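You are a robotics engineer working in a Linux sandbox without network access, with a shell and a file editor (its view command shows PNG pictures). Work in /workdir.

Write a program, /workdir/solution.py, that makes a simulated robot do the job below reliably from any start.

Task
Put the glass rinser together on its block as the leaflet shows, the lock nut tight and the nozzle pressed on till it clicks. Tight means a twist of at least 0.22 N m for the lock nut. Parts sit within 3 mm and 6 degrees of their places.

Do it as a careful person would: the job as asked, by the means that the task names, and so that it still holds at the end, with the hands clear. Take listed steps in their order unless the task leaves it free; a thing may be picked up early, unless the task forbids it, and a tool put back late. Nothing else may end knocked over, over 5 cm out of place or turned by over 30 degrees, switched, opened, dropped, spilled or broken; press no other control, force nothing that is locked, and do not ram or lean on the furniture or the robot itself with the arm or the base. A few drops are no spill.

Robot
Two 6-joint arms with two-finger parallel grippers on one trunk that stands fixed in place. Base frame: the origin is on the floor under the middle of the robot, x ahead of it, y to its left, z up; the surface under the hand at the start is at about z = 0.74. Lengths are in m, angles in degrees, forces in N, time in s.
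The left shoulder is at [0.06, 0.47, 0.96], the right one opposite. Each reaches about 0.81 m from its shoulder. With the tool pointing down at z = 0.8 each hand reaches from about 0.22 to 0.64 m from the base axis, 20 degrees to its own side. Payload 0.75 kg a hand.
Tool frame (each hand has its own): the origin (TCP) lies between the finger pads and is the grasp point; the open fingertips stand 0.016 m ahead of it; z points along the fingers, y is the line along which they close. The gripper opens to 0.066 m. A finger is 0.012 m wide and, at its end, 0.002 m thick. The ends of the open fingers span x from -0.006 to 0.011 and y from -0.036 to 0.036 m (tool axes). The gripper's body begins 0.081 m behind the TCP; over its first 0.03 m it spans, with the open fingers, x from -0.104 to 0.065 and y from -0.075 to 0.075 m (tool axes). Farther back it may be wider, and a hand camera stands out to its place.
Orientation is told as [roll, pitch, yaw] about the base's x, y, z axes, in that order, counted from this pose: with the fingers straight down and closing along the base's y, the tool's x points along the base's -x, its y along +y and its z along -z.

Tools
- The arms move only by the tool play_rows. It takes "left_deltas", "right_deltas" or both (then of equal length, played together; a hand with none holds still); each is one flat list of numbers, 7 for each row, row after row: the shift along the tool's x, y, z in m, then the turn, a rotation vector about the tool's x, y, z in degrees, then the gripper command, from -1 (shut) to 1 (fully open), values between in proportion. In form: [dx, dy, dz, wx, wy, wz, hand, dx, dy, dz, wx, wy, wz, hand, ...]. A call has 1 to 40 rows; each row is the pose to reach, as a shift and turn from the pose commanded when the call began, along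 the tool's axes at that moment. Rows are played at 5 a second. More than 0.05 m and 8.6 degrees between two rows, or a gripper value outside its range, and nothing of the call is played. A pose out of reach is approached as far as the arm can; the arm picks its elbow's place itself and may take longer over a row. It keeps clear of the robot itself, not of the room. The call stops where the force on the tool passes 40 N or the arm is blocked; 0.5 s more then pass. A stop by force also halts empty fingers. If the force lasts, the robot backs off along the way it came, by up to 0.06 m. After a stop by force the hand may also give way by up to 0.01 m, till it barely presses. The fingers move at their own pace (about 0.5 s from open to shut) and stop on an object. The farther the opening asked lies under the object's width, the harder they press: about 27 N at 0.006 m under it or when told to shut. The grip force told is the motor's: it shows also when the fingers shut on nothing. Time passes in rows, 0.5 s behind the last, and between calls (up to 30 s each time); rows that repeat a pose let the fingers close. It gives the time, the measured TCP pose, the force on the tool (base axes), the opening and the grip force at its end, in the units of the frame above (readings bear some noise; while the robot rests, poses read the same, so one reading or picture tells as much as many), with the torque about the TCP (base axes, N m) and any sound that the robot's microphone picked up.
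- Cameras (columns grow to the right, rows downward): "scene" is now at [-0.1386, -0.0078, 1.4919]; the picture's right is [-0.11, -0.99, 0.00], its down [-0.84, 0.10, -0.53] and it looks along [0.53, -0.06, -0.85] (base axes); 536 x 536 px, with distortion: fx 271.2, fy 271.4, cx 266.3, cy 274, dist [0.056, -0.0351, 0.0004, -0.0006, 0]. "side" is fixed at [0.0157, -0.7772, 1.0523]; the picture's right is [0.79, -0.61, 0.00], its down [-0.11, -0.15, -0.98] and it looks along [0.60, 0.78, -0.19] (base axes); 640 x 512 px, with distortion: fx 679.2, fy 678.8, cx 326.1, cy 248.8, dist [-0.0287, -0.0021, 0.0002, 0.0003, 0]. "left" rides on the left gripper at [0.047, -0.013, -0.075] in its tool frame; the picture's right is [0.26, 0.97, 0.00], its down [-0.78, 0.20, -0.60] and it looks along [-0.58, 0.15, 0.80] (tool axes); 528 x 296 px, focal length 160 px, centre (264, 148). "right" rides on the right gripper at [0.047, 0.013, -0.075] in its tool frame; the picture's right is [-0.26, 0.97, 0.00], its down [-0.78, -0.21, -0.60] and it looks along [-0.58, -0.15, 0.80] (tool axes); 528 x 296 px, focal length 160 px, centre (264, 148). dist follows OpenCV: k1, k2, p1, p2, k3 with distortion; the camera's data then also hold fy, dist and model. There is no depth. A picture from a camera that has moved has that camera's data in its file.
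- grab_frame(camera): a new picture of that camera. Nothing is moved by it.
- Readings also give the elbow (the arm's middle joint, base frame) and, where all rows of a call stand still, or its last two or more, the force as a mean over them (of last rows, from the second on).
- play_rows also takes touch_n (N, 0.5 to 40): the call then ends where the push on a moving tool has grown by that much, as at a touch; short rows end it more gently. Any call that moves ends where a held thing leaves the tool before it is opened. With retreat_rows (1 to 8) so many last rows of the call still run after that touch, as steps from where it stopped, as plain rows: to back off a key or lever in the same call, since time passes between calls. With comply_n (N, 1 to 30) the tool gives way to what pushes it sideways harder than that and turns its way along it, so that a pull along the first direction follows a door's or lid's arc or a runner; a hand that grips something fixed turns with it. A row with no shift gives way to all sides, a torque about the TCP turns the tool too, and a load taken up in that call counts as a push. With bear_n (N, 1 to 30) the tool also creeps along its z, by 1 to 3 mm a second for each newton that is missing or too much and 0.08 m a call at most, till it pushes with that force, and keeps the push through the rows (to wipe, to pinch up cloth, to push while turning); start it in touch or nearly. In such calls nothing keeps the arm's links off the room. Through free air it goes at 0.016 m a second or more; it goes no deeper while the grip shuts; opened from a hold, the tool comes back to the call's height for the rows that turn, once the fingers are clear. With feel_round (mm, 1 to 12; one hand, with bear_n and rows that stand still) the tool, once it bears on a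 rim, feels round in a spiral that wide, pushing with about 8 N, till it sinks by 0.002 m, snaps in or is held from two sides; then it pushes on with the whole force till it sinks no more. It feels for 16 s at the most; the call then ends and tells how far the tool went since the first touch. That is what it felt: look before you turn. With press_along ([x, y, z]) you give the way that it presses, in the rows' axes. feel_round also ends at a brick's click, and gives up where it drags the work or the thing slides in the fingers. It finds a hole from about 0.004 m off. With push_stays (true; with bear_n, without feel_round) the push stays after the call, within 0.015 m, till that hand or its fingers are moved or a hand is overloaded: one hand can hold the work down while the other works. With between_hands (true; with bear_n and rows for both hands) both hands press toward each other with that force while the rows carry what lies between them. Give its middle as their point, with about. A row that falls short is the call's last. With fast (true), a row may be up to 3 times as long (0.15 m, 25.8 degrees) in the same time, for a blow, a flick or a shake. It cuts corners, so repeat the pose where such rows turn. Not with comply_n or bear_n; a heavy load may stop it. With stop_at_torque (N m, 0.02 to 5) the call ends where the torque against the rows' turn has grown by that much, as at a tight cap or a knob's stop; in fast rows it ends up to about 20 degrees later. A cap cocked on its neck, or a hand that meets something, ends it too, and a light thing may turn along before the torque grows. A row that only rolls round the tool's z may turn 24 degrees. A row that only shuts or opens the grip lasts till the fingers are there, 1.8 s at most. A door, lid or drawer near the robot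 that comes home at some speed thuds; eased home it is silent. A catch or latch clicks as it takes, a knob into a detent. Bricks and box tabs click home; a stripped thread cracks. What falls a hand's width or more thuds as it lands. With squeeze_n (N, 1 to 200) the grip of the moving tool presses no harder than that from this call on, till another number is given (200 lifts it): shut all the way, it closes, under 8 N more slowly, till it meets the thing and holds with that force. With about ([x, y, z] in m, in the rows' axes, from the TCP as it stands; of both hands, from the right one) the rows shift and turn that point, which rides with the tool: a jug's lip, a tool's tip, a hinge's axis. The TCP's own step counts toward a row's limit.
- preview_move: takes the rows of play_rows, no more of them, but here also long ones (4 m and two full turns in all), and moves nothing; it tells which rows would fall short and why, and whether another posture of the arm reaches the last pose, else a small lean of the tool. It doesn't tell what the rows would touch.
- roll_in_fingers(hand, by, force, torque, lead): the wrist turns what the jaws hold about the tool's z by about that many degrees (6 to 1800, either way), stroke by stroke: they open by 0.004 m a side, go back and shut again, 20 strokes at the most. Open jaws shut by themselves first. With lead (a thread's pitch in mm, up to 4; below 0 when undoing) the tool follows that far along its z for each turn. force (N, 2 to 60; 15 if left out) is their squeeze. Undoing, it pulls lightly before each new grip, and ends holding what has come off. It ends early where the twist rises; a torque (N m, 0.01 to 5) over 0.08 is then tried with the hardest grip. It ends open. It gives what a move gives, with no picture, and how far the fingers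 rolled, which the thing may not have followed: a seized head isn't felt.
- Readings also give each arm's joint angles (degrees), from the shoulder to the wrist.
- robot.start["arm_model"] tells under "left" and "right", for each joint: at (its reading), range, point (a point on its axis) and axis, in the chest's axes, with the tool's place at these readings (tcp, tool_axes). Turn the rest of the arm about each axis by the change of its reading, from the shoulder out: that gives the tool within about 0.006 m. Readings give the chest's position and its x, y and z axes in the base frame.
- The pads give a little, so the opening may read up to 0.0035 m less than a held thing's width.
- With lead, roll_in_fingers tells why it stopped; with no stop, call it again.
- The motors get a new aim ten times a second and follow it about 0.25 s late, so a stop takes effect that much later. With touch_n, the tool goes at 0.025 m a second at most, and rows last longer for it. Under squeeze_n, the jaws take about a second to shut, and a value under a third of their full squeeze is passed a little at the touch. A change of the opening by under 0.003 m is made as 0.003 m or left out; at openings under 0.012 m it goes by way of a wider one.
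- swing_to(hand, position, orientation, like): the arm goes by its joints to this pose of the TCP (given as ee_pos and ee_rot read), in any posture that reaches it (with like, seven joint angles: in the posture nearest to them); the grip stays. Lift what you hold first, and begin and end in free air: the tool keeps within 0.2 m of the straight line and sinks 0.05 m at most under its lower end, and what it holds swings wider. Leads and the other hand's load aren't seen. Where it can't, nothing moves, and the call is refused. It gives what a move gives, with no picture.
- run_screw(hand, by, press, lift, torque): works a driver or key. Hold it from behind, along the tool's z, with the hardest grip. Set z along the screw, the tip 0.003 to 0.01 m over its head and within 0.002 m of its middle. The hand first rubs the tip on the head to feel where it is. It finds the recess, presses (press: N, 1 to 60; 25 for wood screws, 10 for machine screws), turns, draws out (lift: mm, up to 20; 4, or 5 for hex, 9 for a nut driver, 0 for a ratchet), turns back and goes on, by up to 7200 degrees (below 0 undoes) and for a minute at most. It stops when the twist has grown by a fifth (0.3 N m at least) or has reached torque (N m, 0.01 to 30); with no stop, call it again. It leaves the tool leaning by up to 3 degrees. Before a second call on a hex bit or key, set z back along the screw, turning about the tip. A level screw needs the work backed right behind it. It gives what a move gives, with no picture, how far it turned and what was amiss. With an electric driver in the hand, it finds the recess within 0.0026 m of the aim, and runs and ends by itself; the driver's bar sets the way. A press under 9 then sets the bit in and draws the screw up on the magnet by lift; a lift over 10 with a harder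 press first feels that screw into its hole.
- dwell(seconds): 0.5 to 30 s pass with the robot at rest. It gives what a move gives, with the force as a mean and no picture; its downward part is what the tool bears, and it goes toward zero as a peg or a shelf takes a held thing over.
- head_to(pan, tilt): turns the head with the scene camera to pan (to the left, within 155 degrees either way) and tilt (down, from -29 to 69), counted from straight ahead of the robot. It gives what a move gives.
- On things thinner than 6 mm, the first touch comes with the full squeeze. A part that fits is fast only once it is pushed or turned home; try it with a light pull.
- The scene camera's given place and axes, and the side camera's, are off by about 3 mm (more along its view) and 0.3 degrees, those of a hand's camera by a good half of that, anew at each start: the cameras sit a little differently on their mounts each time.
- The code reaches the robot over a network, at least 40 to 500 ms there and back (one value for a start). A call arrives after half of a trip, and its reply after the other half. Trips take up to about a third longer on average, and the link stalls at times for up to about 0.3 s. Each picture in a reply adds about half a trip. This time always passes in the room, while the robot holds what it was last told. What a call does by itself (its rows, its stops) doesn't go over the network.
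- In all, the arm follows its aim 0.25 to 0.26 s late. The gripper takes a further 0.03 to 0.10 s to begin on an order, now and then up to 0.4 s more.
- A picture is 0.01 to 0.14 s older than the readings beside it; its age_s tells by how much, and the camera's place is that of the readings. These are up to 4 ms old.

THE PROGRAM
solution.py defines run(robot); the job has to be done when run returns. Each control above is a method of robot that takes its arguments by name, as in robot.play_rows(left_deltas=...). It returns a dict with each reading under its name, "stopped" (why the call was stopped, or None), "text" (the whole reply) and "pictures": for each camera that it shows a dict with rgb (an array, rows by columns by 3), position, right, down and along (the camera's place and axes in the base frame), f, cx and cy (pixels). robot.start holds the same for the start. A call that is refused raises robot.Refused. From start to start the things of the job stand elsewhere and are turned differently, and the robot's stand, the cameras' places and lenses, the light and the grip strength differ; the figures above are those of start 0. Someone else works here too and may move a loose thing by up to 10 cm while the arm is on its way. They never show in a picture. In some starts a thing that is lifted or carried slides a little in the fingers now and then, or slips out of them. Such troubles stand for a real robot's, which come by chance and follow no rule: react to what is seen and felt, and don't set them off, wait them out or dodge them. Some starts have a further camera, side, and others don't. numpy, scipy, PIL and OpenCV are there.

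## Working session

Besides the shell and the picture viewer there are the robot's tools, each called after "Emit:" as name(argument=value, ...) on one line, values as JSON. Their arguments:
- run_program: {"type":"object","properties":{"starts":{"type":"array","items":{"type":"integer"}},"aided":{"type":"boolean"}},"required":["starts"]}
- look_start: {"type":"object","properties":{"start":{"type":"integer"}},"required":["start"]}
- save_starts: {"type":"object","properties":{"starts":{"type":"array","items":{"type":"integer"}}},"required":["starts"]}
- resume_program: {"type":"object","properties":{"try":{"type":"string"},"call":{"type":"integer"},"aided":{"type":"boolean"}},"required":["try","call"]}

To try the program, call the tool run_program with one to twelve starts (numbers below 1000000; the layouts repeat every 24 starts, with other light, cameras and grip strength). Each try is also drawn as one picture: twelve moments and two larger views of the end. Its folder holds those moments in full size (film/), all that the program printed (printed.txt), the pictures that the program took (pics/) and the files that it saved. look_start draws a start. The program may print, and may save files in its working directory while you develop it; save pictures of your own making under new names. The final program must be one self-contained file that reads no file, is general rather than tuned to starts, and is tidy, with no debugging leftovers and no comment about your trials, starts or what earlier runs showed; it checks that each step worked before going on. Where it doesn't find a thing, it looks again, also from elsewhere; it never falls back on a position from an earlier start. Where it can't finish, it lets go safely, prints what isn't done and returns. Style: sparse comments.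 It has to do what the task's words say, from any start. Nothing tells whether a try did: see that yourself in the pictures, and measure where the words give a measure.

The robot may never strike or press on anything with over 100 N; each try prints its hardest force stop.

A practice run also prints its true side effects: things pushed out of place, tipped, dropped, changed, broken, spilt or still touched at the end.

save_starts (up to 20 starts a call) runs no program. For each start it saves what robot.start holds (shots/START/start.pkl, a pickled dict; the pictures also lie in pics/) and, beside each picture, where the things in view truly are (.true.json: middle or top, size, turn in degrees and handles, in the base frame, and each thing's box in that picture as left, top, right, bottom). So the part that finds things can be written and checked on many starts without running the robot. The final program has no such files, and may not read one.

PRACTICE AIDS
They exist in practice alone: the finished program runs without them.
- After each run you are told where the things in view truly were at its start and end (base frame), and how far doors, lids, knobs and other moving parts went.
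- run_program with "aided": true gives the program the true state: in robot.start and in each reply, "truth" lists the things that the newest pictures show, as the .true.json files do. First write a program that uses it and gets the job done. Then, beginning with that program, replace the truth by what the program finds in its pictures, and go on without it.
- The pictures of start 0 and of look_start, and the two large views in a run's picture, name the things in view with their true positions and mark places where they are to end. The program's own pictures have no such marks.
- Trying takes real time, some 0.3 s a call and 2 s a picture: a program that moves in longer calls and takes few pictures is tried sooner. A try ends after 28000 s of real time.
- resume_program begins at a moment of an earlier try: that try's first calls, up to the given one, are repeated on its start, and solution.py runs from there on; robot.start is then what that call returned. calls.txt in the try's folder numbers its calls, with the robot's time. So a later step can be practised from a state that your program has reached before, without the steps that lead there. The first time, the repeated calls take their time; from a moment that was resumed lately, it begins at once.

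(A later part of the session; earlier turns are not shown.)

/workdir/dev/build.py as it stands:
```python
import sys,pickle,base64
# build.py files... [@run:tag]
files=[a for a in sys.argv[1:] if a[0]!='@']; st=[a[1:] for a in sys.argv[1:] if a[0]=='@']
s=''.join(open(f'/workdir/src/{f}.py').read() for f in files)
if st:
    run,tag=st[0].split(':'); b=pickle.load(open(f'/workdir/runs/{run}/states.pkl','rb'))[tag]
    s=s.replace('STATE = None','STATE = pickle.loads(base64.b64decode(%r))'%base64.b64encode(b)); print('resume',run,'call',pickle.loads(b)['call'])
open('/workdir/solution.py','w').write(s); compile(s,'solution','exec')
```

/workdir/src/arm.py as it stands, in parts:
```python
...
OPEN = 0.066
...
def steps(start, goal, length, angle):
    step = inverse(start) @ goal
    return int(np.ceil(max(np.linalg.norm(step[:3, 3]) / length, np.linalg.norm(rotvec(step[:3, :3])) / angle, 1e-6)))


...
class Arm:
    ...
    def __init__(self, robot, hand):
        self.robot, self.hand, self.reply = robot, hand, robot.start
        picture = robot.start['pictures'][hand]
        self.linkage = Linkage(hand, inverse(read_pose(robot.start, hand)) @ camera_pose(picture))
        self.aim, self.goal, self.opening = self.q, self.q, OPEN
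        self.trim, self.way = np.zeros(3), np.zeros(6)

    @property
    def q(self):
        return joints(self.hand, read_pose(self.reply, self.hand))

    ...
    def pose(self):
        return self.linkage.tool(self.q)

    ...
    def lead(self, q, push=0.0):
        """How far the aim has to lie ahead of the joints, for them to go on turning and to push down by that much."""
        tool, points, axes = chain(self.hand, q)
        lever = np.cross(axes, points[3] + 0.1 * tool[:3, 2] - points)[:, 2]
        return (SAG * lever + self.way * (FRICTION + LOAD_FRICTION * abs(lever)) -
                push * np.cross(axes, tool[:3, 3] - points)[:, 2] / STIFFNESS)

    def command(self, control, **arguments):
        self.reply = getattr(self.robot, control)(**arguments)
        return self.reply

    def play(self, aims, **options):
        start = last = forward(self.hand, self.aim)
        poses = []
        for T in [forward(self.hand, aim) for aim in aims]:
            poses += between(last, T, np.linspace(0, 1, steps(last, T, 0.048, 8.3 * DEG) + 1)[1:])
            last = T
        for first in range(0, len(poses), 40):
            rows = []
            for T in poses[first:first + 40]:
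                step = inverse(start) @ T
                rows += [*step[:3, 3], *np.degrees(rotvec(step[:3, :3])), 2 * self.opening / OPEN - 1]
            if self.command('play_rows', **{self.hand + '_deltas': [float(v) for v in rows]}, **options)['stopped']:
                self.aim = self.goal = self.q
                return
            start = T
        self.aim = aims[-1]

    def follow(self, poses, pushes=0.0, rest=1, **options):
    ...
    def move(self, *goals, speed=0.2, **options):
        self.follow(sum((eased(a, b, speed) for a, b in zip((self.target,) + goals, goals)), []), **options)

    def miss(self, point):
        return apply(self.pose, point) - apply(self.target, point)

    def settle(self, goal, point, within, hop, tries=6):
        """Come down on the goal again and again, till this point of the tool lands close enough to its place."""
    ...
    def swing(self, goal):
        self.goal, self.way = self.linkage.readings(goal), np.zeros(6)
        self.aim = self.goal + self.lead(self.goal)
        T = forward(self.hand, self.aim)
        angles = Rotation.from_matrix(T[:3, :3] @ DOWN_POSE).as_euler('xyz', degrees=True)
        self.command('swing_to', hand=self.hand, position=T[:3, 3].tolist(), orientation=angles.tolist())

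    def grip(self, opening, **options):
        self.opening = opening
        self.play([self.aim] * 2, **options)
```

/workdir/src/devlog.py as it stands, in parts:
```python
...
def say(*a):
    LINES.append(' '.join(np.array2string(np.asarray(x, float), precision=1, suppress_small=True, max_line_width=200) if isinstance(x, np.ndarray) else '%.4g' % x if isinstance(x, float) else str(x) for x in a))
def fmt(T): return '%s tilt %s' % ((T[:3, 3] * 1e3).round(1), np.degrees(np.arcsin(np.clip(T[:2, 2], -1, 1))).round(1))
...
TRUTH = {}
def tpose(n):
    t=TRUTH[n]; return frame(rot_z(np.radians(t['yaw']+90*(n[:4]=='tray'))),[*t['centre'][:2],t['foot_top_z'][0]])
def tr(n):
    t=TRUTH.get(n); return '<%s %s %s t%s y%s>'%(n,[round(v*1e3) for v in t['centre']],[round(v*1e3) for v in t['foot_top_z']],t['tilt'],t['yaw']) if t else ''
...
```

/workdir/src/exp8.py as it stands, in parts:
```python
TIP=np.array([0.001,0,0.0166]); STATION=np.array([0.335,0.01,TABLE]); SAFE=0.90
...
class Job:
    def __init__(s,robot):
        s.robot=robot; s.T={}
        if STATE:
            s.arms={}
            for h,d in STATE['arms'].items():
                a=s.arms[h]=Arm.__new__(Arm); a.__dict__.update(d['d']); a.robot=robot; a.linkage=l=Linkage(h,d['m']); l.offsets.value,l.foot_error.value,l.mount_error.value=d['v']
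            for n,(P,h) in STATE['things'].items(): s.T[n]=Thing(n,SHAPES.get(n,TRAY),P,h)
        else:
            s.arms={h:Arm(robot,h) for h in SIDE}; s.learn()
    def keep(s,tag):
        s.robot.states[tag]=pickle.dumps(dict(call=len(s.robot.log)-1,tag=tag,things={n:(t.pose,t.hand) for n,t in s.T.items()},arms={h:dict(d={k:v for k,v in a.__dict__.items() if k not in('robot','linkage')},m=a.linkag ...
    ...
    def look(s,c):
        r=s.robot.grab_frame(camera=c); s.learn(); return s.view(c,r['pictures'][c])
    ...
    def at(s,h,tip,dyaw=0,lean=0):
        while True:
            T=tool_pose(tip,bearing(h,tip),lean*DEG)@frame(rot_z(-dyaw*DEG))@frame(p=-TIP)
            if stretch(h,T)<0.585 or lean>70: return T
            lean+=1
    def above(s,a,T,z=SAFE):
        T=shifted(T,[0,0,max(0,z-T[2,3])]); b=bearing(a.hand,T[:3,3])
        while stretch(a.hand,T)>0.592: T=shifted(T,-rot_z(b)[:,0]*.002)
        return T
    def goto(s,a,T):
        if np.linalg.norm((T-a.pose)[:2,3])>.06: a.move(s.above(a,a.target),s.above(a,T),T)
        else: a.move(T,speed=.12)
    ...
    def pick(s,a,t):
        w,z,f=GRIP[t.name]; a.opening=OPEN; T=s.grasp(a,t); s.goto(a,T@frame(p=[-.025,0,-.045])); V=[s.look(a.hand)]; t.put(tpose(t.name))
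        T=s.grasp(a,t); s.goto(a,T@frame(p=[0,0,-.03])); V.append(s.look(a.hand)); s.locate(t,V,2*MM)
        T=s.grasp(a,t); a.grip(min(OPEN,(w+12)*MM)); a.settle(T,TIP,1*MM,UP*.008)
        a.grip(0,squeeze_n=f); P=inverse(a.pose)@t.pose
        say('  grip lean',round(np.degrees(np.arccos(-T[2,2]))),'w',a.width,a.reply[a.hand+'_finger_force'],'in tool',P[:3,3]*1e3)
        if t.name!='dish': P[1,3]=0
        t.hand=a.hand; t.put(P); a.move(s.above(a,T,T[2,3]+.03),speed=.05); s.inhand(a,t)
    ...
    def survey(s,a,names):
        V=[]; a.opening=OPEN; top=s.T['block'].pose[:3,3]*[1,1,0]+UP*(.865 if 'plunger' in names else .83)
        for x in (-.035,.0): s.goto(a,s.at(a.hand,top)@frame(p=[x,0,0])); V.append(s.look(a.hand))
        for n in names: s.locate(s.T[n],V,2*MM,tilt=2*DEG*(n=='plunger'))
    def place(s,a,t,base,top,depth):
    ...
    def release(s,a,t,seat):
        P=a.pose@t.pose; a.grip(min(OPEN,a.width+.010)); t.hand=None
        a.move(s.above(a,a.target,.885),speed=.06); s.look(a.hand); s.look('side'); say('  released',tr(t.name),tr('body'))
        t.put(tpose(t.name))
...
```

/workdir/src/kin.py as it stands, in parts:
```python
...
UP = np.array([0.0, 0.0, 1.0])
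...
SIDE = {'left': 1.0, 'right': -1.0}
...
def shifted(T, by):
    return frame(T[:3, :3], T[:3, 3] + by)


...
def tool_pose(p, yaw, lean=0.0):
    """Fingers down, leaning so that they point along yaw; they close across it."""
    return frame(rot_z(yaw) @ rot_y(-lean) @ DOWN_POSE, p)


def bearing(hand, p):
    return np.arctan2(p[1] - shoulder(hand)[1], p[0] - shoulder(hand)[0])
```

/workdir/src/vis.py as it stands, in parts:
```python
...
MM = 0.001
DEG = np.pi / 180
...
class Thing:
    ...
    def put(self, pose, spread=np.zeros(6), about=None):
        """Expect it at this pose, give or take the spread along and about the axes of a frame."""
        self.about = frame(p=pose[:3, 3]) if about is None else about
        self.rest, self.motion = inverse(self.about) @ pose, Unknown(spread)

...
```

View /workdir/dev/m.png

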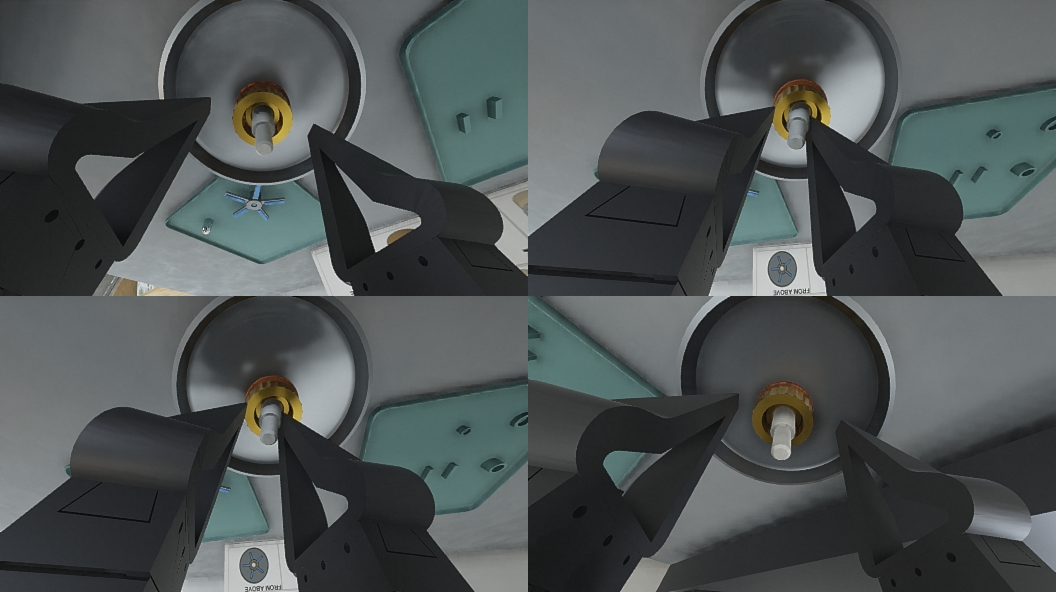

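```bash
cd /workdir/src; python3 - <<'E'
s=open('arm.py').read()
s=s.replace("def play(self, aims, **options):","def play(self, aims, turn=8.3 * DEG, **options):").replace("steps(last, T, 0.048, 8.3 * DEG)","steps(last, T, 0.048, turn)")
s=s.replace("""    def grip(self""","""    def roll(self, by, rate, **options):
        rows = [[0, 0, 0, 0, 0, float(a / DEG), 2 * self.opening / OPEN - 1]
                for a in np.linspace(0, by, int(np.ceil(abs(by) / (0.2 * rate))) + 1)[1:]]
        self.command('play_rows', **{self.hand + '_deltas': sum(rows, [])}, **options)
        self.aim, self.goal = self.aim + np.eye(6)[5] * by, self.goal + np.eye(6)[5] * by

    def grip(self""")
open('arm.py','w').write(s)
E
cat > exp9.py <<'E'
    def go(s):
        a=s.arms['left']; t=s.T['nut']; del s.T['block']; s.look('left')
        def rep(tag,look=True):
            r=a.reply
            if look: s.look('left')
            say(tag,r['time_s'],fmt(a.pose),'q5',a.q[5]/DEG,r['left_contact_force'],r['left_moment'],a.width,*([tr('nut'),'body',TRUTH['body']['yaw'],TRUTH['body']['foot_top_z'][0],'block',TRUTH['block']['yaw']] if look else []))
        p=t.pose[:3,3]+UP*(2*MM+TIP[2]); T=tool_pose(p,bearing('left',p)); a.grip(.050); a.move(s.above(a,T,.87)); a.settle(T,TIP*[0,0,1],.6*MM,UP*.008)
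        a.roll(-150*DEG,115*DEG)
        for k in range(7):
            rep('open',False); a.grip(0,squeeze_n=10); rep('shut',False)
            a.roll(300*DEG,60*DEG,stop_at_torque=.2); rep('turned')
            if a.reply['stopped']: break
            a.grip(.048); a.roll(-300*DEG,115*DEG); a.settle(shifted(a.target,-UP*1.7*MM),TIP*[0,0,1],.8*MM,UP*.008)
        for k in range(2): a.command('play_rows',left_deltas=[0,0,0,0,0,0,-1]*3); rep('zero',False)
        a.command('play_rows',left_deltas=[0,0,0,0,0,0,-1]*3,squeeze_n=25); rep('squeeze',False)
        for k in range(12): a.roll(2*DEG,5*DEG); rep('bit',k%3==2)
        a.grip(.05); rep('open')
        for z in (-.01,-.01,-.01,-.01,-.01,.01,.01,.01,.01): a.command('play_rows',left_deltas=[0,0,z,0,0,0,.5]*3); rep('z %s'%z,False)
        s.keep('boot')
E
python3 ../dev/build.py kin vis shapes arm devlog exp8 exp9 @012_start1:screw
```

```text
resume 012_start1 call 296
```

Emit:
resume_program(try="012_start1", call=296, aided=true)

```text
start 1: the program ran to its end; ended at 595 s after 63 calls; force stops 0; side effects: none; picture: runs/014_start1/film.png
truly, at the start (base frame, m): holding block middle [0.511, 0.049, 0.76], turned -92.0 degrees; valve body middle [0.477, 0.183, 0.769], turned -56.0 degrees; valve ball middle [0.582, 0.268, 0.75], turned -23.0 degrees; valve spring middle [0.558, 0.424, 0.749], turned 87.0 degrees; plunger middle [0.423, 0.304, 0.771], turned 132.0 degrees; rubber seal middle [0.538, 0.257, 0.755], turned -90.0 degrees; drip dish middle [0.594, -0.199, 0.754], turned -88.0 degrees; fibre washer middle [0.538, 0.179, 0.754], turned -90.0 degrees; rubber boot middle [0.396, 0.396, 0.748], turned 135.0 degrees; press star middle [0.47, -0.113, 0.76], turned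 -88.0 degrees; lock nut middle [0.579, 0.339, 0.75], turned -144.0 degrees; spray nozzle middle [0.465, -0.225, 0.756], turned -88.0 degrees; parts tray middle [0.538, -0.162, 0.751], turned -88.0 degrees; parts tray middle [0.538, 0.255, 0.748], turned -90.0 degrees
truly, at the end (base frame, m): holding block middle [0.349, 0.015, 0.76], turned -98.0 degrees; valve body middle [0.349, 0.015, 0.791], turned -101.0 degrees; plunger middle [0.35, 0.015, 0.827], turned 79.0 degrees; drip dish middle [0.35, 0.015, 0.81], turned -69.0 degrees; fibre washer middle [0.35, 0.015, 0.805], turned -167.0 degrees; rubber boot middle [0.396, 0.396, 0.748], turned 135.0 degrees; press star middle [0.47, -0.113, 0.76], turned -88.0 degrees; lock nut middle [0.349, 0.015, 0.813], turned 146.0 degrees; spray nozzle middle [0.465, -0.225, 0.756], turned -88.0 degrees; parts tray middle [0.538, -0.162, 0.751], turned -88.0 degrees; parts tray middle [0.538, 0.255, 0.748], turned -90.0 degrees
```

```bash
cd /workdir; cat runs/014_start1/dev.txt | grep -v settle | sed 's/  */ /g' | cut -c1-300
```

```text
open 484 [348. 16.2 831.7] tilt [-0.3 0.4] q5 -148.6 [-1.7, 3.9, 1.0] [0.04, 0.0, -0.08] 0.0499
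shut 486 [349.5 16.1 831. ] tilt [0. 0.4] q5 -149.4 [-2.6, 5.1, 0.5] [-0.12, -0.18, -0.04] 0.0371
turned 493.6 [349. 15.2 830.4] tilt [-0.1 0.3] q5 149.8 [2.4, -1.9, 1.4] [0.14, -0.05, 0.07] 0.0368 <nut [351, 14, 819] [813, 825] t0 y-129.0> body -88 0.766 block -85
open 503 [349.7 14.7 832.5] tilt [ 0.2 -0.2] q5 -149.7 [0.1, 0.5, 1.8] [-0.05, -0.09, -0.06] 0.0478
shut 505.2 [350.1 15.1 830.5] tilt [ 0.2 -0. ] q5 -149.8 [4.3, -4.1, 6.1] [0.11, 0.01, -0.05] 0.0365
turned 511.2 [349.2 14.9 829.2] tilt [0. 0.2] q5 149.5 [0.9, -0.2, 0.2] [-0.09, -0.05, 0.07] 0.0357 <nut [351, 14, 818] [811, 824] t1 y-63.0> body -88 0.766 block -85
open 518.5 [349.2 13.9 831.1] tilt [ 0.2 -0.3] q5 -149.7 [0.5, -0.3, 2.2] [0.03, 0.05, -0.05] 0.0478
shut 520.7 [349.6 15.3 828.7] tilt [0.2 0.1] q5 -149.7 [0.2, 0.6, 2.3] [0.09, -0.03, 0.0] 0.0371
turned 527.5 [350.6 14.9 828. ] tilt [ 0.1 -0. ] q5 149.2 [-0.6, 1.3, 0.1] [-0.03, -0.07, 0.07] 0.036 <nut [349, 15, 816] [810, 823] t2 y7.0> body -87 0.766 block -85
open 535 [350.1 13.8 829.7] tilt [ 0.3 -0.3] q5 -149.9 [0.8, -1.1, 1.5] [0.03, 0.02, -0.07] 0.0478
shut 537 [349.9 14.9 827.3] tilt [0.1 0.1] q5 -150 [1.4, 0.0, 4.0] [0.04, 0.18, -0.1] 0.0374
turned 543.8 [349.5 14.6 826.1] tilt [0.2 0.1] q5 149.3 [2.4, -2.4, 1.2] [-0.01, 0.09, 0.13] 0.0374 <nut [350, 14, 814] [808, 820] t0 y70.0> body -89 0.766 block -85
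open 551.2 [349.5 14.2 827.4] tilt [ 0.2 -0.3] q5 -149.6 [1.2, -0.1, 1.6] [0.02, 0.07, -0.06] 0.0484
shut 553.2 [349.9 15.1 825.2] tilt [ 0.3 -0.1] q5 -149.7 [-0.5, 2.4, -0.4] [-0.19, -0.19, -0.02] 0.0374
 ! 32 stopped in row 26 (left hand): the torque grew by the amount asked; the commanded pose is now the measured one
turned 560.2 [349.5 15.1 823.8] tilt [-0. -0.1] q5 141.5 [0.5, -0.4, -0.6] [-0.02, 0.02, -0.06] 0.0365 <nut [350, 14, 813] [807, 819] t0 y169.0> body -83 0.766 block -85
zero 562 [349.5 15.1 823.8] tilt [-0. -0.1] q5 141.4 [0.5, 0.2, -0.4] [-0.01, 0.01, -0.03] 0.0365
zero 563.4 [349.5 15.1 823.8] tilt [-0. -0.1] q5 141.4 [-0.2, 0.4, -0.4] [0.01, 0.02, -0.02] 0.0365
squeeze 564.8 [349.5 15.1 823.8] tilt [-0. -0.1] q5 141.4 [1.1, -1.5, 0.5] [0.02, 0.02, 0.01] 0.0362
bit 566 [349.4 15.1 823.8] tilt [-0. -0.] q5 142.6 [0.2, -0.1, -0.5] [-0.03, -0.02, 0.06] 0.0362
bit 567.2 [349.4 15.1 823.7] tilt [ 0. -0.1] q5 144.7 [-0.3, -1.5, -0.2] [0.0, -0.01, 0.07] 0.0362
bit 568.4 [349.4 15.1 823.7] tilt [-0. -0.1] q5 146.6 [0.3, -0.2, -1.3] [-0.01, -0.03, 0.07] 0.0362 <nut [350, 14, 813] [807, 819] t0 y163.0> body -89 0.766 block -85
bit 570 [349.5 15.1 823.7] tilt [-0. -0.1] q5 148 [-2.1, 1.1, 0.1] [0.02, -0.1, 0.37] 0.0362
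bit 571.2 [349.3 15.2 823.7] tilt [-0.1 -0.1] q5 150.4 [-0.8, 1.0, -1.3] [0.04, -0.09, 0.32] 0.0362
bit 572.4 [349.2 15.3 823.7] tilt [-0.1 -0.1] q5 152.2 [0.2, 0.5, -0.4] [0.03, -0.07, 0.36] 0.0362 <nut [350, 14, 813] [807, 819] t0 y158.0> body -92 0.766 block -88
bit 574 [349.1 15.5 823.7] tilt [-0.3 -0. ] q5 154.2 [-1.9, 1.2, -0.7] [0.0, -0.1, 0.32] 0.0362
bit 575.2 [349.2 15.5 823.7] tilt [-0.2 -0.1] q5 155.8 [0.1, -1.1, 0.9] [-0.01, 0.11, 0.42] 0.0362
bit 576.4 [349.1 15.6 823.7] tilt [-0.2 -0. ] q5 158.1 [0.3, -2.1, 0.0] [0.04, 0.13, 0.41] 0.0362 <nut [350, 15, 813] [807, 819] t0 y152.0> body -96 0.766 block -93
bit 578 [349. 15.6 823.7] tilt [-0.3 -0. ] q5 159.8 [0.0, -1.4, 0.5] [-0.01, 0.16, 0.33] 0.0362
bit 579.2 [349.1 15.7 823.7] tilt [-0.2 0. ] q5 161.9 [-1.1, 2.1, -0.8] [-0.1, 0.14, 0.39] 0.0362
bit 580.4 [348.8 15.6 823.8] tilt [-0.2 0. ] q5 164.1 [0.4, -2.0, 1.4] [0.03, 0.15, 0.36] 0.0362 <nut [349, 15, 813] [807, 819] t0 y146.0> body -101 0.766 block -98
open 582.2 [348.9 15.7 823.9] tilt [-0.1 0.1] q5 164.9 [-0.1, 0.2, -0.4] [0.01, -0.02, 0.06] 0.0502 <nut [349, 15, 813] [807, 819] t0 y146.0> body -101 0.766 block -98
z -0.01 584.1 [346.8 18.9 825. ] tilt [-0.8 1.1] q5 164.9 [-0.2, 1.2, -2.9] [-0.06, -0.04, 0.03] 0.0502
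z -0.01 585.5 [346.6 20. 831.6] tilt [-0.9 1.4] q5 164.9 [0.7, 1.1, -3.2] [-0.02, -0.06, 0.03] 0.0502
z -0.01 586.9 [347. 19.5 841.6] tilt [-1. 1.3] q5 164.9 [1.5, -0.7, -3.7] [-0.01, 0.0, 0.03] 0.0502
z -0.01 588.3 [347.3 19.4 851.5] tilt [-0.9 1.3] q5 164.9 [0.3, -0.1, -2.7] [-0.04, -0.03, 0.03] 0.0502
z -0.01 589.7 [346.8 20. 860.6] tilt [-1. 1.4] q5 165 [-1.1, 0.2, -2.9] [-0.02, -0.01, 0.05] 0.0502
z 0.01 591 [348.7 16.9 861. ] tilt [-0.4 0.5] q5 164.9 [0.4, -2.6, -1.2] [0.07, 0.04, 0.02] 0.0502
z 0.01 592.4 [350.1 14.8 858.3] tilt [ 0.1 -0.3] q5 164.9 [2.4, -1.6, 1.1] [0.04, 0.02, 0.02] 0.0502
z 0.01 593.8 [351.1 13.8 851.5] tilt [ 0.3 -0.6] q5 164.9 [0.8, -1.2, 2.3] [0.02, 0.07, 0.03] 0.0502
z 0.01 595.2 [350.8 13.7 841.2] tilt [ 0.4 -0.7] q5 164.9 [0.3, -0.3, 1.7] [0.05, 0.07, 0.02] 0.0502
STATE boot 63
wall 169 sim 595.2
```

```bash
cd /workdir/src; python3 - <<'E'
s=open('arm.py').read()
s=s.replace("self.trim, self.way = np.zeros(3), np.zeros(6)","self.trim, self.way, self.borne = np.zeros(3), np.zeros(6), np.zeros(6)")
s=s.replace("""abs(lever)) -
                push""","""abs(lever)) - self.borne -
                push""")
s=s.replace("""        self.reply = getattr(self.robot, control)(**arguments)
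""","""        self.reply = getattr(self.robot, control)(**arguments)
        if self.reply['stopped']:
            self.aim, self.goal, self.way = self.q, self.q, np.zeros(6)
            self.borne = self.borne + self.lead(self.q)
""")
s=s.replace("""                self.aim = self.goal = self.q
                return""","""                return""")
s=s.replace("""        self.command('play_rows', **{self.hand + '_deltas': sum(rows, [])}, **options)
        self.aim, self.goal = self.aim + np.eye(6)[5] * by, self.goal + np.eye(6)[5] * by
""","""        self.aim, self.goal = self.aim + np.eye(6)[5] * by, self.goal + np.eye(6)[5] * by
        self.command('play_rows', **{self.hand + '_deltas': sum(rows, [])}, **options)
""")
s=s.replace("""np.zeros(6)
        self.aim = self.goal + self.lead(self.goal)""","""np.zeros(6)
        self.borne = np.zeros(6)
        self.aim = self.goal + self.lead(self.goal)""")
open('arm.py','w').write(s)
E
cat > exp9.py <<'E'
    def rep(s,a,tag,names=()):
        r=a.reply
        if names: s.look(a.hand)
        say(tag,r['time_s'],fmt(a.pose),'q5',a.q[5]/DEG,r[a.hand+'_contact_force'],r[a.hand+'_moment'],a.width,*[tr(n) for n in names])
    def screw(s):
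        a=s.arms['left']; t=s.T['nut']; s.look('left')
        p=t.pose[:3,3]+UP*(2*MM+TIP[2]); T=tool_pose(p,bearing('left',p)); a.grip(.050); a.move(s.above(a,T,.87)); a.settle(T,TIP*[0,0,1],.6*MM,UP*.008)
        a.roll(-150*DEG,115*DEG)
        for k in range(7):
            a.grip(0,squeeze_n=10)
            a.roll(300*DEG,60*DEG,stop_at_torque=.2); st=a.reply['stopped']
            a.grip(.048); a.roll(-150*DEG-a.q[5],115*DEG); a.settle(shifted(a.target,-UP*1.7*MM*(not st)),TIP*[0,0,1],.8*MM,UP*.008)
            if st: break
        a.grip(0,squeeze_n=200); a.follow([a.target]*3,[5,10,15]); s.rep(a,'press')
        for k in range(12): a.roll(2*DEG,5*DEG); s.rep(a,'bit',('nut','body','block')*(k%3==2))
        a.follow([a.target]*3,[20,25,30]); s.rep(a,'press')
        for k in range(9): a.roll(2*DEG,5*DEG); s.rep(a,'bit',('nut','body','block')*(k%3==2))
        a.follow([a.target]*3,[15,0,-5]); a.grip(.05); s.rep(a,'open'); a.move(s.above(a,a.target)); a.roll(-a.q[5],115*DEG)
        for p in ([.45,.3,.9],[.3,.4,.9],[.35,.0,.9]): a.move(s.at('left',p),s.at('left',np.array(p)-UP*.01)); say('miss',a.miss(TIP)/MM)
        a.swing(s.at('left',[.35,.3,.92]))
        for p in ([.45,.3,.9],[.3,.4,.9],[.35,.0,.9]): a.move(s.at('left',p),s.at('left',np.array(p)-UP*.01)); say('miss',a.miss(TIP)/MM)
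        s.look('left')
        for n in ('block','nut','body','dish','plunger','washer'): s.T[n].put(tpose(n))
    def go(s):
        L,R=s.arms.values(); last=L; s.screw()
        for a,n,base,top,depth in ((L,'boot','plunger',36,12),(R,'star','plunger',54,14),(R,'nozzle','plunger',54,4)):
            say(n,len(s.robot.log)); s.robot.note['tag']=n; s.keep(n)
            if a is not last: s.goto(last,s.at(last.hand,[.35,.3*SIDE[last.hand],.9])); last=a
            s.survey(a,['nut','plunger'])
            t=s.T[n]; s.pick(a,t); s.place(a,t,base,top,depth)
            if n=='nozzle':
                s.keep('press')
                for f in (0,5,10,15,20,25): a.follow([shifted(a.target,UP*(a.pose-a.target)[2,3])]*3,f); s.rep(a,'press %d'%f,('nozzle','plunger'))
                a.follow([a.target]*3,[15,0,-5])
            s.release(a,t,.76)
        s.survey(a,['star','nozzle','plunger']); s.keep('end')
E
python3 ../dev/build.py kin vis shapes arm devlog exp8 exp9 @012_start1:screw
```

```text
resume 012_start1 call 296
```

Emit:
resume_program(try="012_start1", call=296, aided=true)

```text
start 1: the program ran to its end; ended at 478 s after 2 calls; force stops 0; side effects: none; picture: runs/015_start1/film.png
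truly, at the start (base frame, m): holding block middle [0.511, 0.049, 0.76], turned -92.0 degrees; valve body middle [0.477, 0.183, 0.769], turned -56.0 degrees; valve ball middle [0.582, 0.268, 0.75], turned -23.0 degrees; valve spring middle [0.558, 0.424, 0.749], turned 87.0 degrees; plunger middle [0.423, 0.304, 0.771], turned 132.0 degrees; rubber seal middle [0.538, 0.257, 0.755], turned -90.0 degrees; drip dish middle [0.594, -0.199, 0.754], turned -88.0 degrees; fibre washer middle [0.538, 0.179, 0.754], turned -90.0 degrees; rubber boot middle [0.396, 0.396, 0.748], turned 135.0 degrees; press star middle [0.47, -0.113, 0.76], turned -88.0 degrees; lock nut middle [0.579, 0.339, 0.75], turned -144.0 degrees; spray nozzle middle [0.465, -0.225, 0.756], turned -88.0 degrees; parts tray middle [0.538, -0.162, 0.751], turned -88.0 degrees; parts tray middle [0.538, 0.255, 0.748], turned -90.0 degrees
truly, at the end (base frame, m): holding block middle [0.351, 0.014, 0.76], turned -85.0 degrees; valve body middle [0.35, 0.014, 0.791], turned -85.0 degrees; plunger middle [0.351, 0.014, 0.827], turned 96.0 degrees; drip dish middle [0.35, 0.014, 0.81], turned -51.0 degrees; fibre washer middle [0.351, 0.014, 0.805], turned -147.0 degrees; rubber boot middle [0.396, 0.396, 0.748], turned 135.0 degrees; press star middle [0.47, -0.113, 0.76], turned -88.0 degrees; lock nut middle [0.35, 0.014, 0.821], turned 173.0 degrees; spray nozzle middle [0.465, -0.225, 0.756], turned -88.0 degrees; parts tray middle [0.538, -0.162, 0.751], turned -88.0 degrees; parts tray middle [0.538, 0.255, 0.748], turned -90.0 degrees
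```

```bash
cd /workdir; cat runs/015_start1/dev.txt | sed 's/  */ /g' | cut -c1-260 | awk 'NR<16 || !/settle/'
```

```text
Traceback (most recent call last):
 File "solution.py", line 660, in run
 try: Job(robot).go()
 ~~~~~~~~~~~~~^^
 File "solution.py", line 796, in go
 L,R=s.arms.values(); last=L; s.screw()
 ~~~~~~~^^
 File "solution.py", line 778, in screw
 p=t.pose[:3,3]+UP*(2*MM+TIP[2]); T=tool_pose(p,bearing('left',p)); a.grip(.050); a.move(s.above(a,T,.87)); a.settle(T,TIP*[0,0,1],.6*MM,UP*.008)
 ~~~~~~^^^^^^^^^^^^^^^^^^
 File "solution.py", line 589, in move
 self.follow(sum((eased(a, b, speed) for a, b in zip((self.target,) + goals, goals)), []), **options)
 ~~~~~~~~~~~^^^^^^^^^^^^^^^^^^^^^^^^^^^^^^^^^^^^^^^^^^^^^^^^^^^^^^^^^^^^^^^^^^^^^^^^^^^^^^^^^^^^^^^^^
 File "solution.py", line 584, in follow
 aims.append(q + self.lead(q, push))
 ~~~~~~~~~^^^^^^^^^
 File "solution.py", line 551, in lead
 return (SAG * lever + self.way * (FRICTION + LOAD_FRICTION * abs(lever)) - self.borne -
 ^^^^^^^^^^
AttributeError: 'Arm' object has no attribute 'borne'

wall 2 sim 477.4
```

```bash
cd /workdir/src; sed -i "s/a=s.arms\[h\]=Arm.__new__(Arm); /a=s.arms[h]=Arm.__new__(Arm); a.borne=np.zeros(6); /" exp8.py; python3 ../dev/build.py kin vis shapes arm devlog exp8 exp9 @012_start1:screw
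```

```text
resume 012_start1 call 296
```

Emit:
resume_program(try="012_start1", call=296, aided=true)

```text
start 1: the program ran to its end; ended at 872 s after 224 calls; force stops 0; side effects: none; picture: runs/016_start1/film.png
truly, at the start (base frame, m): holding block middle [0.511, 0.049, 0.76], turned -92.0 degrees; valve body middle [0.477, 0.183, 0.769], turned -56.0 degrees; valve ball middle [0.582, 0.268, 0.75], turned -23.0 degrees; valve spring middle [0.558, 0.424, 0.749], turned 87.0 degrees; plunger middle [0.423, 0.304, 0.771], turned 132.0 degrees; rubber seal middle [0.538, 0.257, 0.755], turned -90.0 degrees; drip dish middle [0.594, -0.199, 0.754], turned -88.0 degrees; fibre washer middle [0.538, 0.179, 0.754], turned -90.0 degrees; rubber boot middle [0.396, 0.396, 0.748], turned 135.0 degrees; press star middle [0.47, -0.113, 0.76], turned -88.0 degrees; lock nut middle [0.579, 0.339, 0.75], turned -144.0 degrees; spray nozzle middle [0.465, -0.225, 0.756], turned -88.0 degrees; parts tray middle [0.538, -0.162, 0.751], turned -88.0 degrees; parts tray middle [0.538, 0.255, 0.748], turned -90.0 degrees
truly, at the end (base frame, m): holding block middle [0.336, 0.031, 0.76], turned -95.0 degrees; plunger middle [0.336, 0.031, 0.815], turned 86.0 degrees; drip dish middle [0.336, 0.031, 0.81], turned -69.0 degrees; fibre washer middle [0.336, 0.031, 0.805], turned -165.0 degrees; rubber boot middle [0.336, 0.032, 0.826], turned 95.0 degrees; press star middle [0.346, 0.047, 0.833], turned -36.0 degrees; lock nut middle [0.336, 0.032, 0.813], turned 151.0 degrees; spray nozzle middle [0.361, 0.075, 0.816], turned -2.0 degrees; parts tray middle [0.538, 0.255, 0.748], turned -90.0 degrees; parts tray middle [0.538,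 -0.162, 0.751], turned -88.0 degrees
```

```bash
cd /workdir; cat runs/016_start1/dev.txt | sed 's/  */ /g' | cut -c1-260 | awk 'NR<16 || !/settle/'
```

```text
 settle [0.7 1. 0.5] trim [ 0.1 -0.8 -0.2]
 settle [-2.3 0.5 -2.6] trim [ 1.5 -1.1 1.4]
 settle [-1. -0.1 -0.5] trim [ 2.1 -1. 1.7]
 settle [ 0.8 -0.3 0.5] trim [ 1.7 -0.9 1.4]
 settle [ 1.1 -0.4 0.2] trim [ 1. -0.6 1.2]
 settle [ 0.7 -0. 1.2] trim [ 0.6 -0.6 0.5]
 settle [ 0.1 -1.1 0.9] trim [ 0.5 0. -0. ]
 settle [ 0.1 0.2 -0.1] trim [ 0.4 -0.1 0. ]
 settle [-0.7 -0.2 -1.6] trim [0.9 0.1 1. ]
 settle [0.3 0.3 0.1] trim [ 0.7 -0.1 0.9]
 settle [ 0.3 -1.4 2.1] trim [ 0.5 0.8 -0.3]
 settle [0.2 1. 0.5] trim [ 0.4 0.1 -0.6]
 settle [-1.5 0.8 -2.3] trim [ 1.3 -0.4 0.8]
 settle [1.1 0.5 0.7] trim [ 0.6 -0.7 0.3]
 settle [-0.5 -1.1 -0. ] trim [ 0.9 -0. 0.4]
 ! 50 stopped in row 7 (left hand): the held thing left the tool; the commanded pose is now the measured one
press 628.2 [332. 8.2 822.5] tilt [-0.2 -1.4] q5 -149.2 [5.7, -10.7, 18.5] [0.18, -0.05, -0.11] 0
bit 629.4 [331.7 8.1 822.3] tilt [-0.2 -1.3] q5 -147.5 [2.9, -6.0, 18.5] [0.09, -0.21, -0.03] 0
bit 630.6 [331.5 8. 822. ] tilt [-0.1 -1.2] q5 -145.5 [2.1, -5.5, 18.2] [0.05, -0.23, -0.04] 0
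bit 631.8 [331.2 8. 821.9] tilt [-0.3 -1.2] q5 -143.5 [2.7, -6.3, 18.8] [0.05, -0.22, -0.02] 0 <nut [334, 33, 814] [806, 821] t4 y158.0> <body [335, 32, 792] [765, 819] t4 y-95.0> <block [336, 31, 760] [740, 780] t0 y-94.0>
bit 633.7 [330.7 7.7 821.4] tilt [-0.1 -1.2] q5 -141.5 [4.3, -11.0, 18.4] [0.12, -0.17, 0.0] 0
bit 634.9 [330.4 7.7 821.3] tilt [-0.2 -1.2] q5 -139.5 [1.9, -6.7, 18.7] [0.04, -0.23, 0.0] 0
bit 636 [330.4 7.4 821. ] tilt [-0.2 -1.2] q5 -137.7 [6.3, -12.1, 18.5] [0.29, -0.01, -0.01] 0 <nut [335, 32, 813] [806, 820] t3 y157.0> <body [336, 32, 791] [765, 818] t3 y-95.0> <block [336, 31, 760] [740, 780] t0 y-94.0>
bit 637.7 [330.4 7.5 820.7] tilt [-0.2 -1.2] q5 -135.4 [3.1, -8.8, 17.0] [0.03, -0.25, -0.04] 0
bit 638.9 [330.2 7.4 820.6] tilt [-0.2 -1.2] q5 -133.7 [4.5, -10.7, 17.3] [0.09, -0.12, 0.04] 0
bit 640.1 [329.9 7.3 820.4] tilt [-0.3 -1.1] q5 -131.5 [2.1, -6.5, 17.4] [0.01, -0.26, 0.02] 0 <nut [335, 32, 813] [807, 820] t1 y155.0> <body [336, 32, 791] [766, 817] t1 y-96.0> <block [336, 31, 760] [740, 780] t0 y-94.0>
bit 641.7 [329.9 6.9 820.2] tilt [-0.3 -1.2] q5 -129.7 [6.5, -14.9, 19.0] [0.34, -0.01, -0.04] 0
bit 642.9 [329.6 7. 820.1] tilt [-0.1 -1.1] q5 -127.9 [4.3, -9.8, 16.4] [-0.05, -0.28, 0.03] 0
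bit 644.1 [329.4 7.2 820.1] tilt [-0.3 -1.1] q5 -125.4 [7.3, -13.9, 17.4] [0.25, -0.09, -0.05] 0 <nut [336, 32, 813] [807, 819] t0 y153.0> <body [336, 31, 791] [766, 816] t0 y-97.0> <block [336, 31, 760] [740, 780] t0 y-94.0>
press 646.1 [328.9 7. 819.6] tilt [-0.1 -1.1] q5 -125.2 [7.0, -15.8, 31.8] [0.31, -0.07, -0.17] 0
bit 647.3 [328.7 6.9 819.5] tilt [-0.2 -1.1] q5 -123.7 [3.5, -12.8, 29.5] [0.16, -0.31, 0.11] 0
bit 648.5 [328.3 6.9 819.4] tilt [-0.2 -1. ] q5 -121.8 [4.4, -12.1, 32.8] [0.15, -0.38, 0.17] 0
bit 649.7 [327.9 7.2 819.3] tilt [-0.2 -0.9] q5 -120 [1.5, -8.5, 31.2] [0.06, -0.41, 0.17] 0 <nut [336, 31, 813] [807, 819] t0 y151.0> <body [336, 31, 791] [766, 816] t0 y-98.0> <block [336, 31, 760] [740, 780] t0 y-94.0>
bit 651.3 [327.5 7.2 819.3] tilt [-0.4 -0.8] q5 -118 [4.1, -13.2, 34.1] [0.36, -0.27, 0.14] 0
bit 652.5 [327.1 7.1 819.3] tilt [-0.3 -0.9] q5 -116.2 [4.7, -14.7, 34.9] [0.33, -0.16, 0.19] 0
bit 653.8 [326.7 7. 819.2] tilt [-0.4 -0.8] q5 -114 [4.8, -14.2, 35.7] [0.33, -0.22, 0.23] 0 <nut [336, 31, 813] [807, 819] t0 y149.0> <body [336, 31, 791] [766, 816] t0 y-98.0> <block [336, 31, 760] [740, 780] t0 y-94.0>
bit 655.4 [326.3 6.9 819.2] tilt [-0.4 -0.9] q5 -112 [2.9, -12.9, 36.1] [0.26, -0.26, 0.18] 0
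bit 656.6 [326. 7. 819.2] tilt [-0.4 -0.8] q5 -110.3 [3.3, -12.6, 35.7] [0.19, -0.25, 0.18] 0
bit 657.8 [325.4 7.3 819.2] tilt [-0.4 -0.7] q5 -108.2 [2.0, -9.4, 35.7] [0.13, -0.31, 0.27] 0 <nut [336, 31, 813] [807, 819] t0 y148.0> <body [336, 31, 791] [766, 816] t0 y-98.0> <block [336, 31, 760] [740, 780] t0 y-94.0>
open 661.3 [324.8 10.8 820.2] tilt [-1.4 -0.3] q5 -107.3 [-0.1, -3.9, 6.4] [0.09, 0.06, 0.04] 0.0502
miss [ -8.4 10.7 -15. ]
miss [ -8.9 7.9 -14.1]
miss [ 2.1 12.2 -11.2]
miss [-4.1 9.6 -7.8]
miss [-5.4 8.7 -8.2]
miss [ 1.4 9.7 -7. ]
boot 102
STATE boot 101
 located nut [336.3 31.7 807.1] tilt [-0. 0.] [0.98, 0.86] <nut [336, 32, 813] [807, 819] t0 y150.0>
 located plunger [338. 30.2 799.2] tilt [2.3 1.4] [0.65, 0.74] <plunger [338, 32, 827] [799, 854] t5 y84.0>
 located boot [396.6 396.4 740.8] tilt [-0. 0.] [0.93, 0.87] <boot [396, 396, 748] [740, 756] t0 y135.0>
 grip lean 0 w 0.0235 4.4 in tool [-1.1 0.1 21. ]
 in hand boot [-0.6 0. 1. 0.1 -1.8 -0. ] 0.96 [400.7 395.9 771.9] tilt [-2.1 0.7] <boot [399, 396, 780] [772, 788] t1 y134.0>
 in hand boot [-0.3 0.1 0.5 -0.1 -0.8 -0. ] 0.91 [340.2 30.9 878.7] tilt [-0.7 0.8] <boot [340, 31, 888] [879, 896] t1 y89.0>
 in hand boot [-0.1 -0. 0.3 1.1 0.9 0. ] 0.9 [338.9 30.4 846.4] tilt [1.4 0.1] <boot [339, 31, 855] [846, 864] t2 y89.0>
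STATE boot_over 123
 down -4 [-0.5 -0.8 -3.7] [1.3, -1.2, 2.2]
 in hand boot [-0.1 0.2 0. 0.8 -0.3 -0. ] 0.8 [339. 30.2 831.5] tilt [0.4 0.8] <boot [339, 31, 840] [832, 849] t2 y89.0>
 down -12 [ -1.3 1.3 -14.7] [0.2, 1.4, 1.6]
 in hand boot [ 0.8 -0.4 -1.2 -1.6 1.4 0. ] 0.73 [337.5 33.1 821.7] tilt [-0.2 -2.3] <boot [338, 33, 829] [821, 838] t3 y89.0>
 released <boot [338, 33, 827] [819, 835] t0 y89.0> <body [336, 32, 791] [766, 816] t0 y-96.0>
star 141
STATE star 140
 located nut [335.7 30.1 807.1] tilt [-0. 0.] [0.7, 0.58] <nut [336, 32, 813] [807, 819] t0 y150.0>
 located plunger [335.2 29.4 799.4] tilt [4.7 2.6] [0.75, 0.59] <plunger [338, 32, 827] [799, 854] t4 y84.0>
 located star [ 469.9 -110.1 756.6] tilt [-0. -0.] [0.59, 0.48] <star [470, -113, 760] [756, 764] t0 y-88.0>
 grip lean 0 w 0.007 26.2 in tool [-25.5 0.2 12.9]
 in hand star [ 0.4 0. -1.4 -0.3 0.3 -0.9] 0.83 [ 470.7 -109.6 789.7] tilt [ 0.2 -0.2] <star [472, -113, 792] [787, 796] t0 y-86.0>
 in hand star [0.9 0. 0.2 0.3 1.7 0.9] 0.54 [337. 31.6 887.4] tilt [0.6 1.6] <star [340, 32, 886] [875, 897] t7 y-47.0>
 in hand star [ 0.3 -0.2 0.1 0.1 1. 1.3] 0.56 [338.9 31.3 863.3] tilt [0.4 0.9] <star [342, 32, 862] [853, 871] t5 y-47.0>
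STATE star_over 160
 down -4 [ 0.5 1.5 -1.1] [0.2, 1.9, 4.6]
 in hand star [ 0.2 0. -0.2 0.3 0.5 -0.1] 0.65 [340. 33.3 852. ] tilt [-0.3 -0.1] <star [343, 34, 850] [842, 857] t4 y-47.0>
 down -14 [-0. 2.5 -9.3] [-0.8, 1.3, 7.3]
 in hand star [-2.1 0.3 0.9 0.5 0.5 -1.2] 0.91 [339.9 36.8 843. ] tilt [-0.5 -0.2] <star [342, 35, 846] [840, 851] t2 y-47.0>
 released <star [348, 47, 835] [793, 877] t42 y-34.0> <body [336, 32, 791] [766, 816] t0 y-96.0>
nozzle 176
STATE nozzle 175
 located nut [335.8 29. 807.1] tilt [-0. 0.] [0.51, 0.57] <nut [336, 32, 813] [807, 819] t0 y150.0>
 located plunger [334.4 30.1 799.4] tilt [5.3 3.3] [0.29, 0.44] <plunger [336, 31, 815] [788, 842] t1 y84.0>
 located nozzle [ 466.5 -223.6 744. ] tilt [-0. 0.] [0.53, 0.51] <nozzle [465, -225, 756] [744, 768] t0 y-88.0>
 grip lean 0 w 0.0157 24.1 in tool [ 1. 1.8 18.1]
 in hand nozzle [-0.4 -0.1 -0.3 -0.4 0.9 0. ] 0.88 [ 467. -222.7 775.3] tilt [ 0.9 -0.1] <nozzle [465, -223, 787] [774, 799] t1 y-87.0>
 in hand nozzle [ 0. 0.2 -0.1 0.1 1.2 -0. ] 0.83 [338.5 32.8 883.1] tilt [0.5 1. ] <nozzle [338, 34, 894] [881, 906] t1 y-58.0>
 in hand nozzle [-0. 0.1 0.1 0.4 0.2 -0. ] 0.83 [339.4 32.3 860.3] tilt [-0.1 0.4] <nozzle [339, 33, 871] [858, 883] t2 y-58.0>
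STATE nozzle_over 193
 down -4 [ 1.3 1.5 -0.5] [2.6, 5.6, 8.1]
 in hand nozzle [ 0.4 0. -0.7 0.1 2.9 -0. ] 0.53 [340.3 34.1 853.2] tilt [0.5 1.4] <nozzle [341, 36, 864] [850, 878] t12 y-53.0>
STATE press 203
press 0 851.7 [340.4 31.8 870.6] tilt [1.5 2.9] q5 4.352 [1.0, 2.4, -1.1] [0.09, -0.03, -0.02] 0.0157 <nozzle [340, 34, 864] [850, 879] t13 y-53.0> <plunger [336, 29, 815] [788, 843] t5 y86.0>
press 5 853.7 [340.1 30.7 871. ] tilt [1.2 2.6] q5 4.241 [-2.1, -2.9, -0.5] [0.08, -0.02, -0.06] 0.0157 <nozzle [340, 32, 865] [850, 879] t13 y-53.0> <plunger [335, 28, 816] [788, 843] t6 y86.0>
press 10 855.7 [340. 30.3 871. ] tilt [1.2 2.5] q5 4.225 [-2.7, -3.6, 1.5] [0.06, 0.02, -0.03] 0.0157 <nozzle [340, 32, 865] [850, 879] t13 y-53.0> <plunger [335, 29, 815] [788, 843] t5 y86.0>
press 15 857.8 [340.2 30.5 870.5] tilt [1.2 2.5] q5 4.217 [-0.5, -0.6, 5.5] [-0.04, 0.02, -0.06] 0.0157 <nozzle [340, 32, 864] [849, 879] t13 y-53.0> <plunger [335, 29, 815] [788, 843] t6 y86.0>
press 20 859.8 [340. 28.6 866.6] tilt [1. 2.2] q5 4.234 [0.0, -0.1, 11.1] [0.11, 0.0, -0.06] 0.0154 <nozzle [340, 31, 861] [845, 877] t31 y-49.0> <plunger [335, 27, 816] [788, 844] t9 y86.0>
press 25 861.8 [341.5 30.7 863.7] tilt [1.2 2.7] q5 4.295 [2.7, 6.0, 25.6] [-0.09, 0.08, -0.02] 0.0151 <nozzle [342, 34, 860] [844, 876] t33 y-48.0> <plunger [335, 27, 816] [788, 844] t8 y86.0>
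 released <nozzle [361, 75, 816] [799, 832] t142 y-2.0> <body [336, 32, 791] [766, 816] t0 y-96.0>
 located star [346. 45. 793.] tilt [0. 0.] [0.0, 0.0] <star [346, 47, 833] [796, 870] t38 y-36.0>
 located nozzle [359.9 75.4 799. ] tilt [-0. 0.] [0.73, 0.79] <nozzle [361, 75, 816] [799, 832] t142 y-2.0>
 located plunger [334.3 29.7 799.5] tilt [2.9 2.9] [0.44, 0.48] <plunger [336, 31, 815] [788, 842] t2 y86.0>
STATE end 224
wall 562 sim 871.0
```

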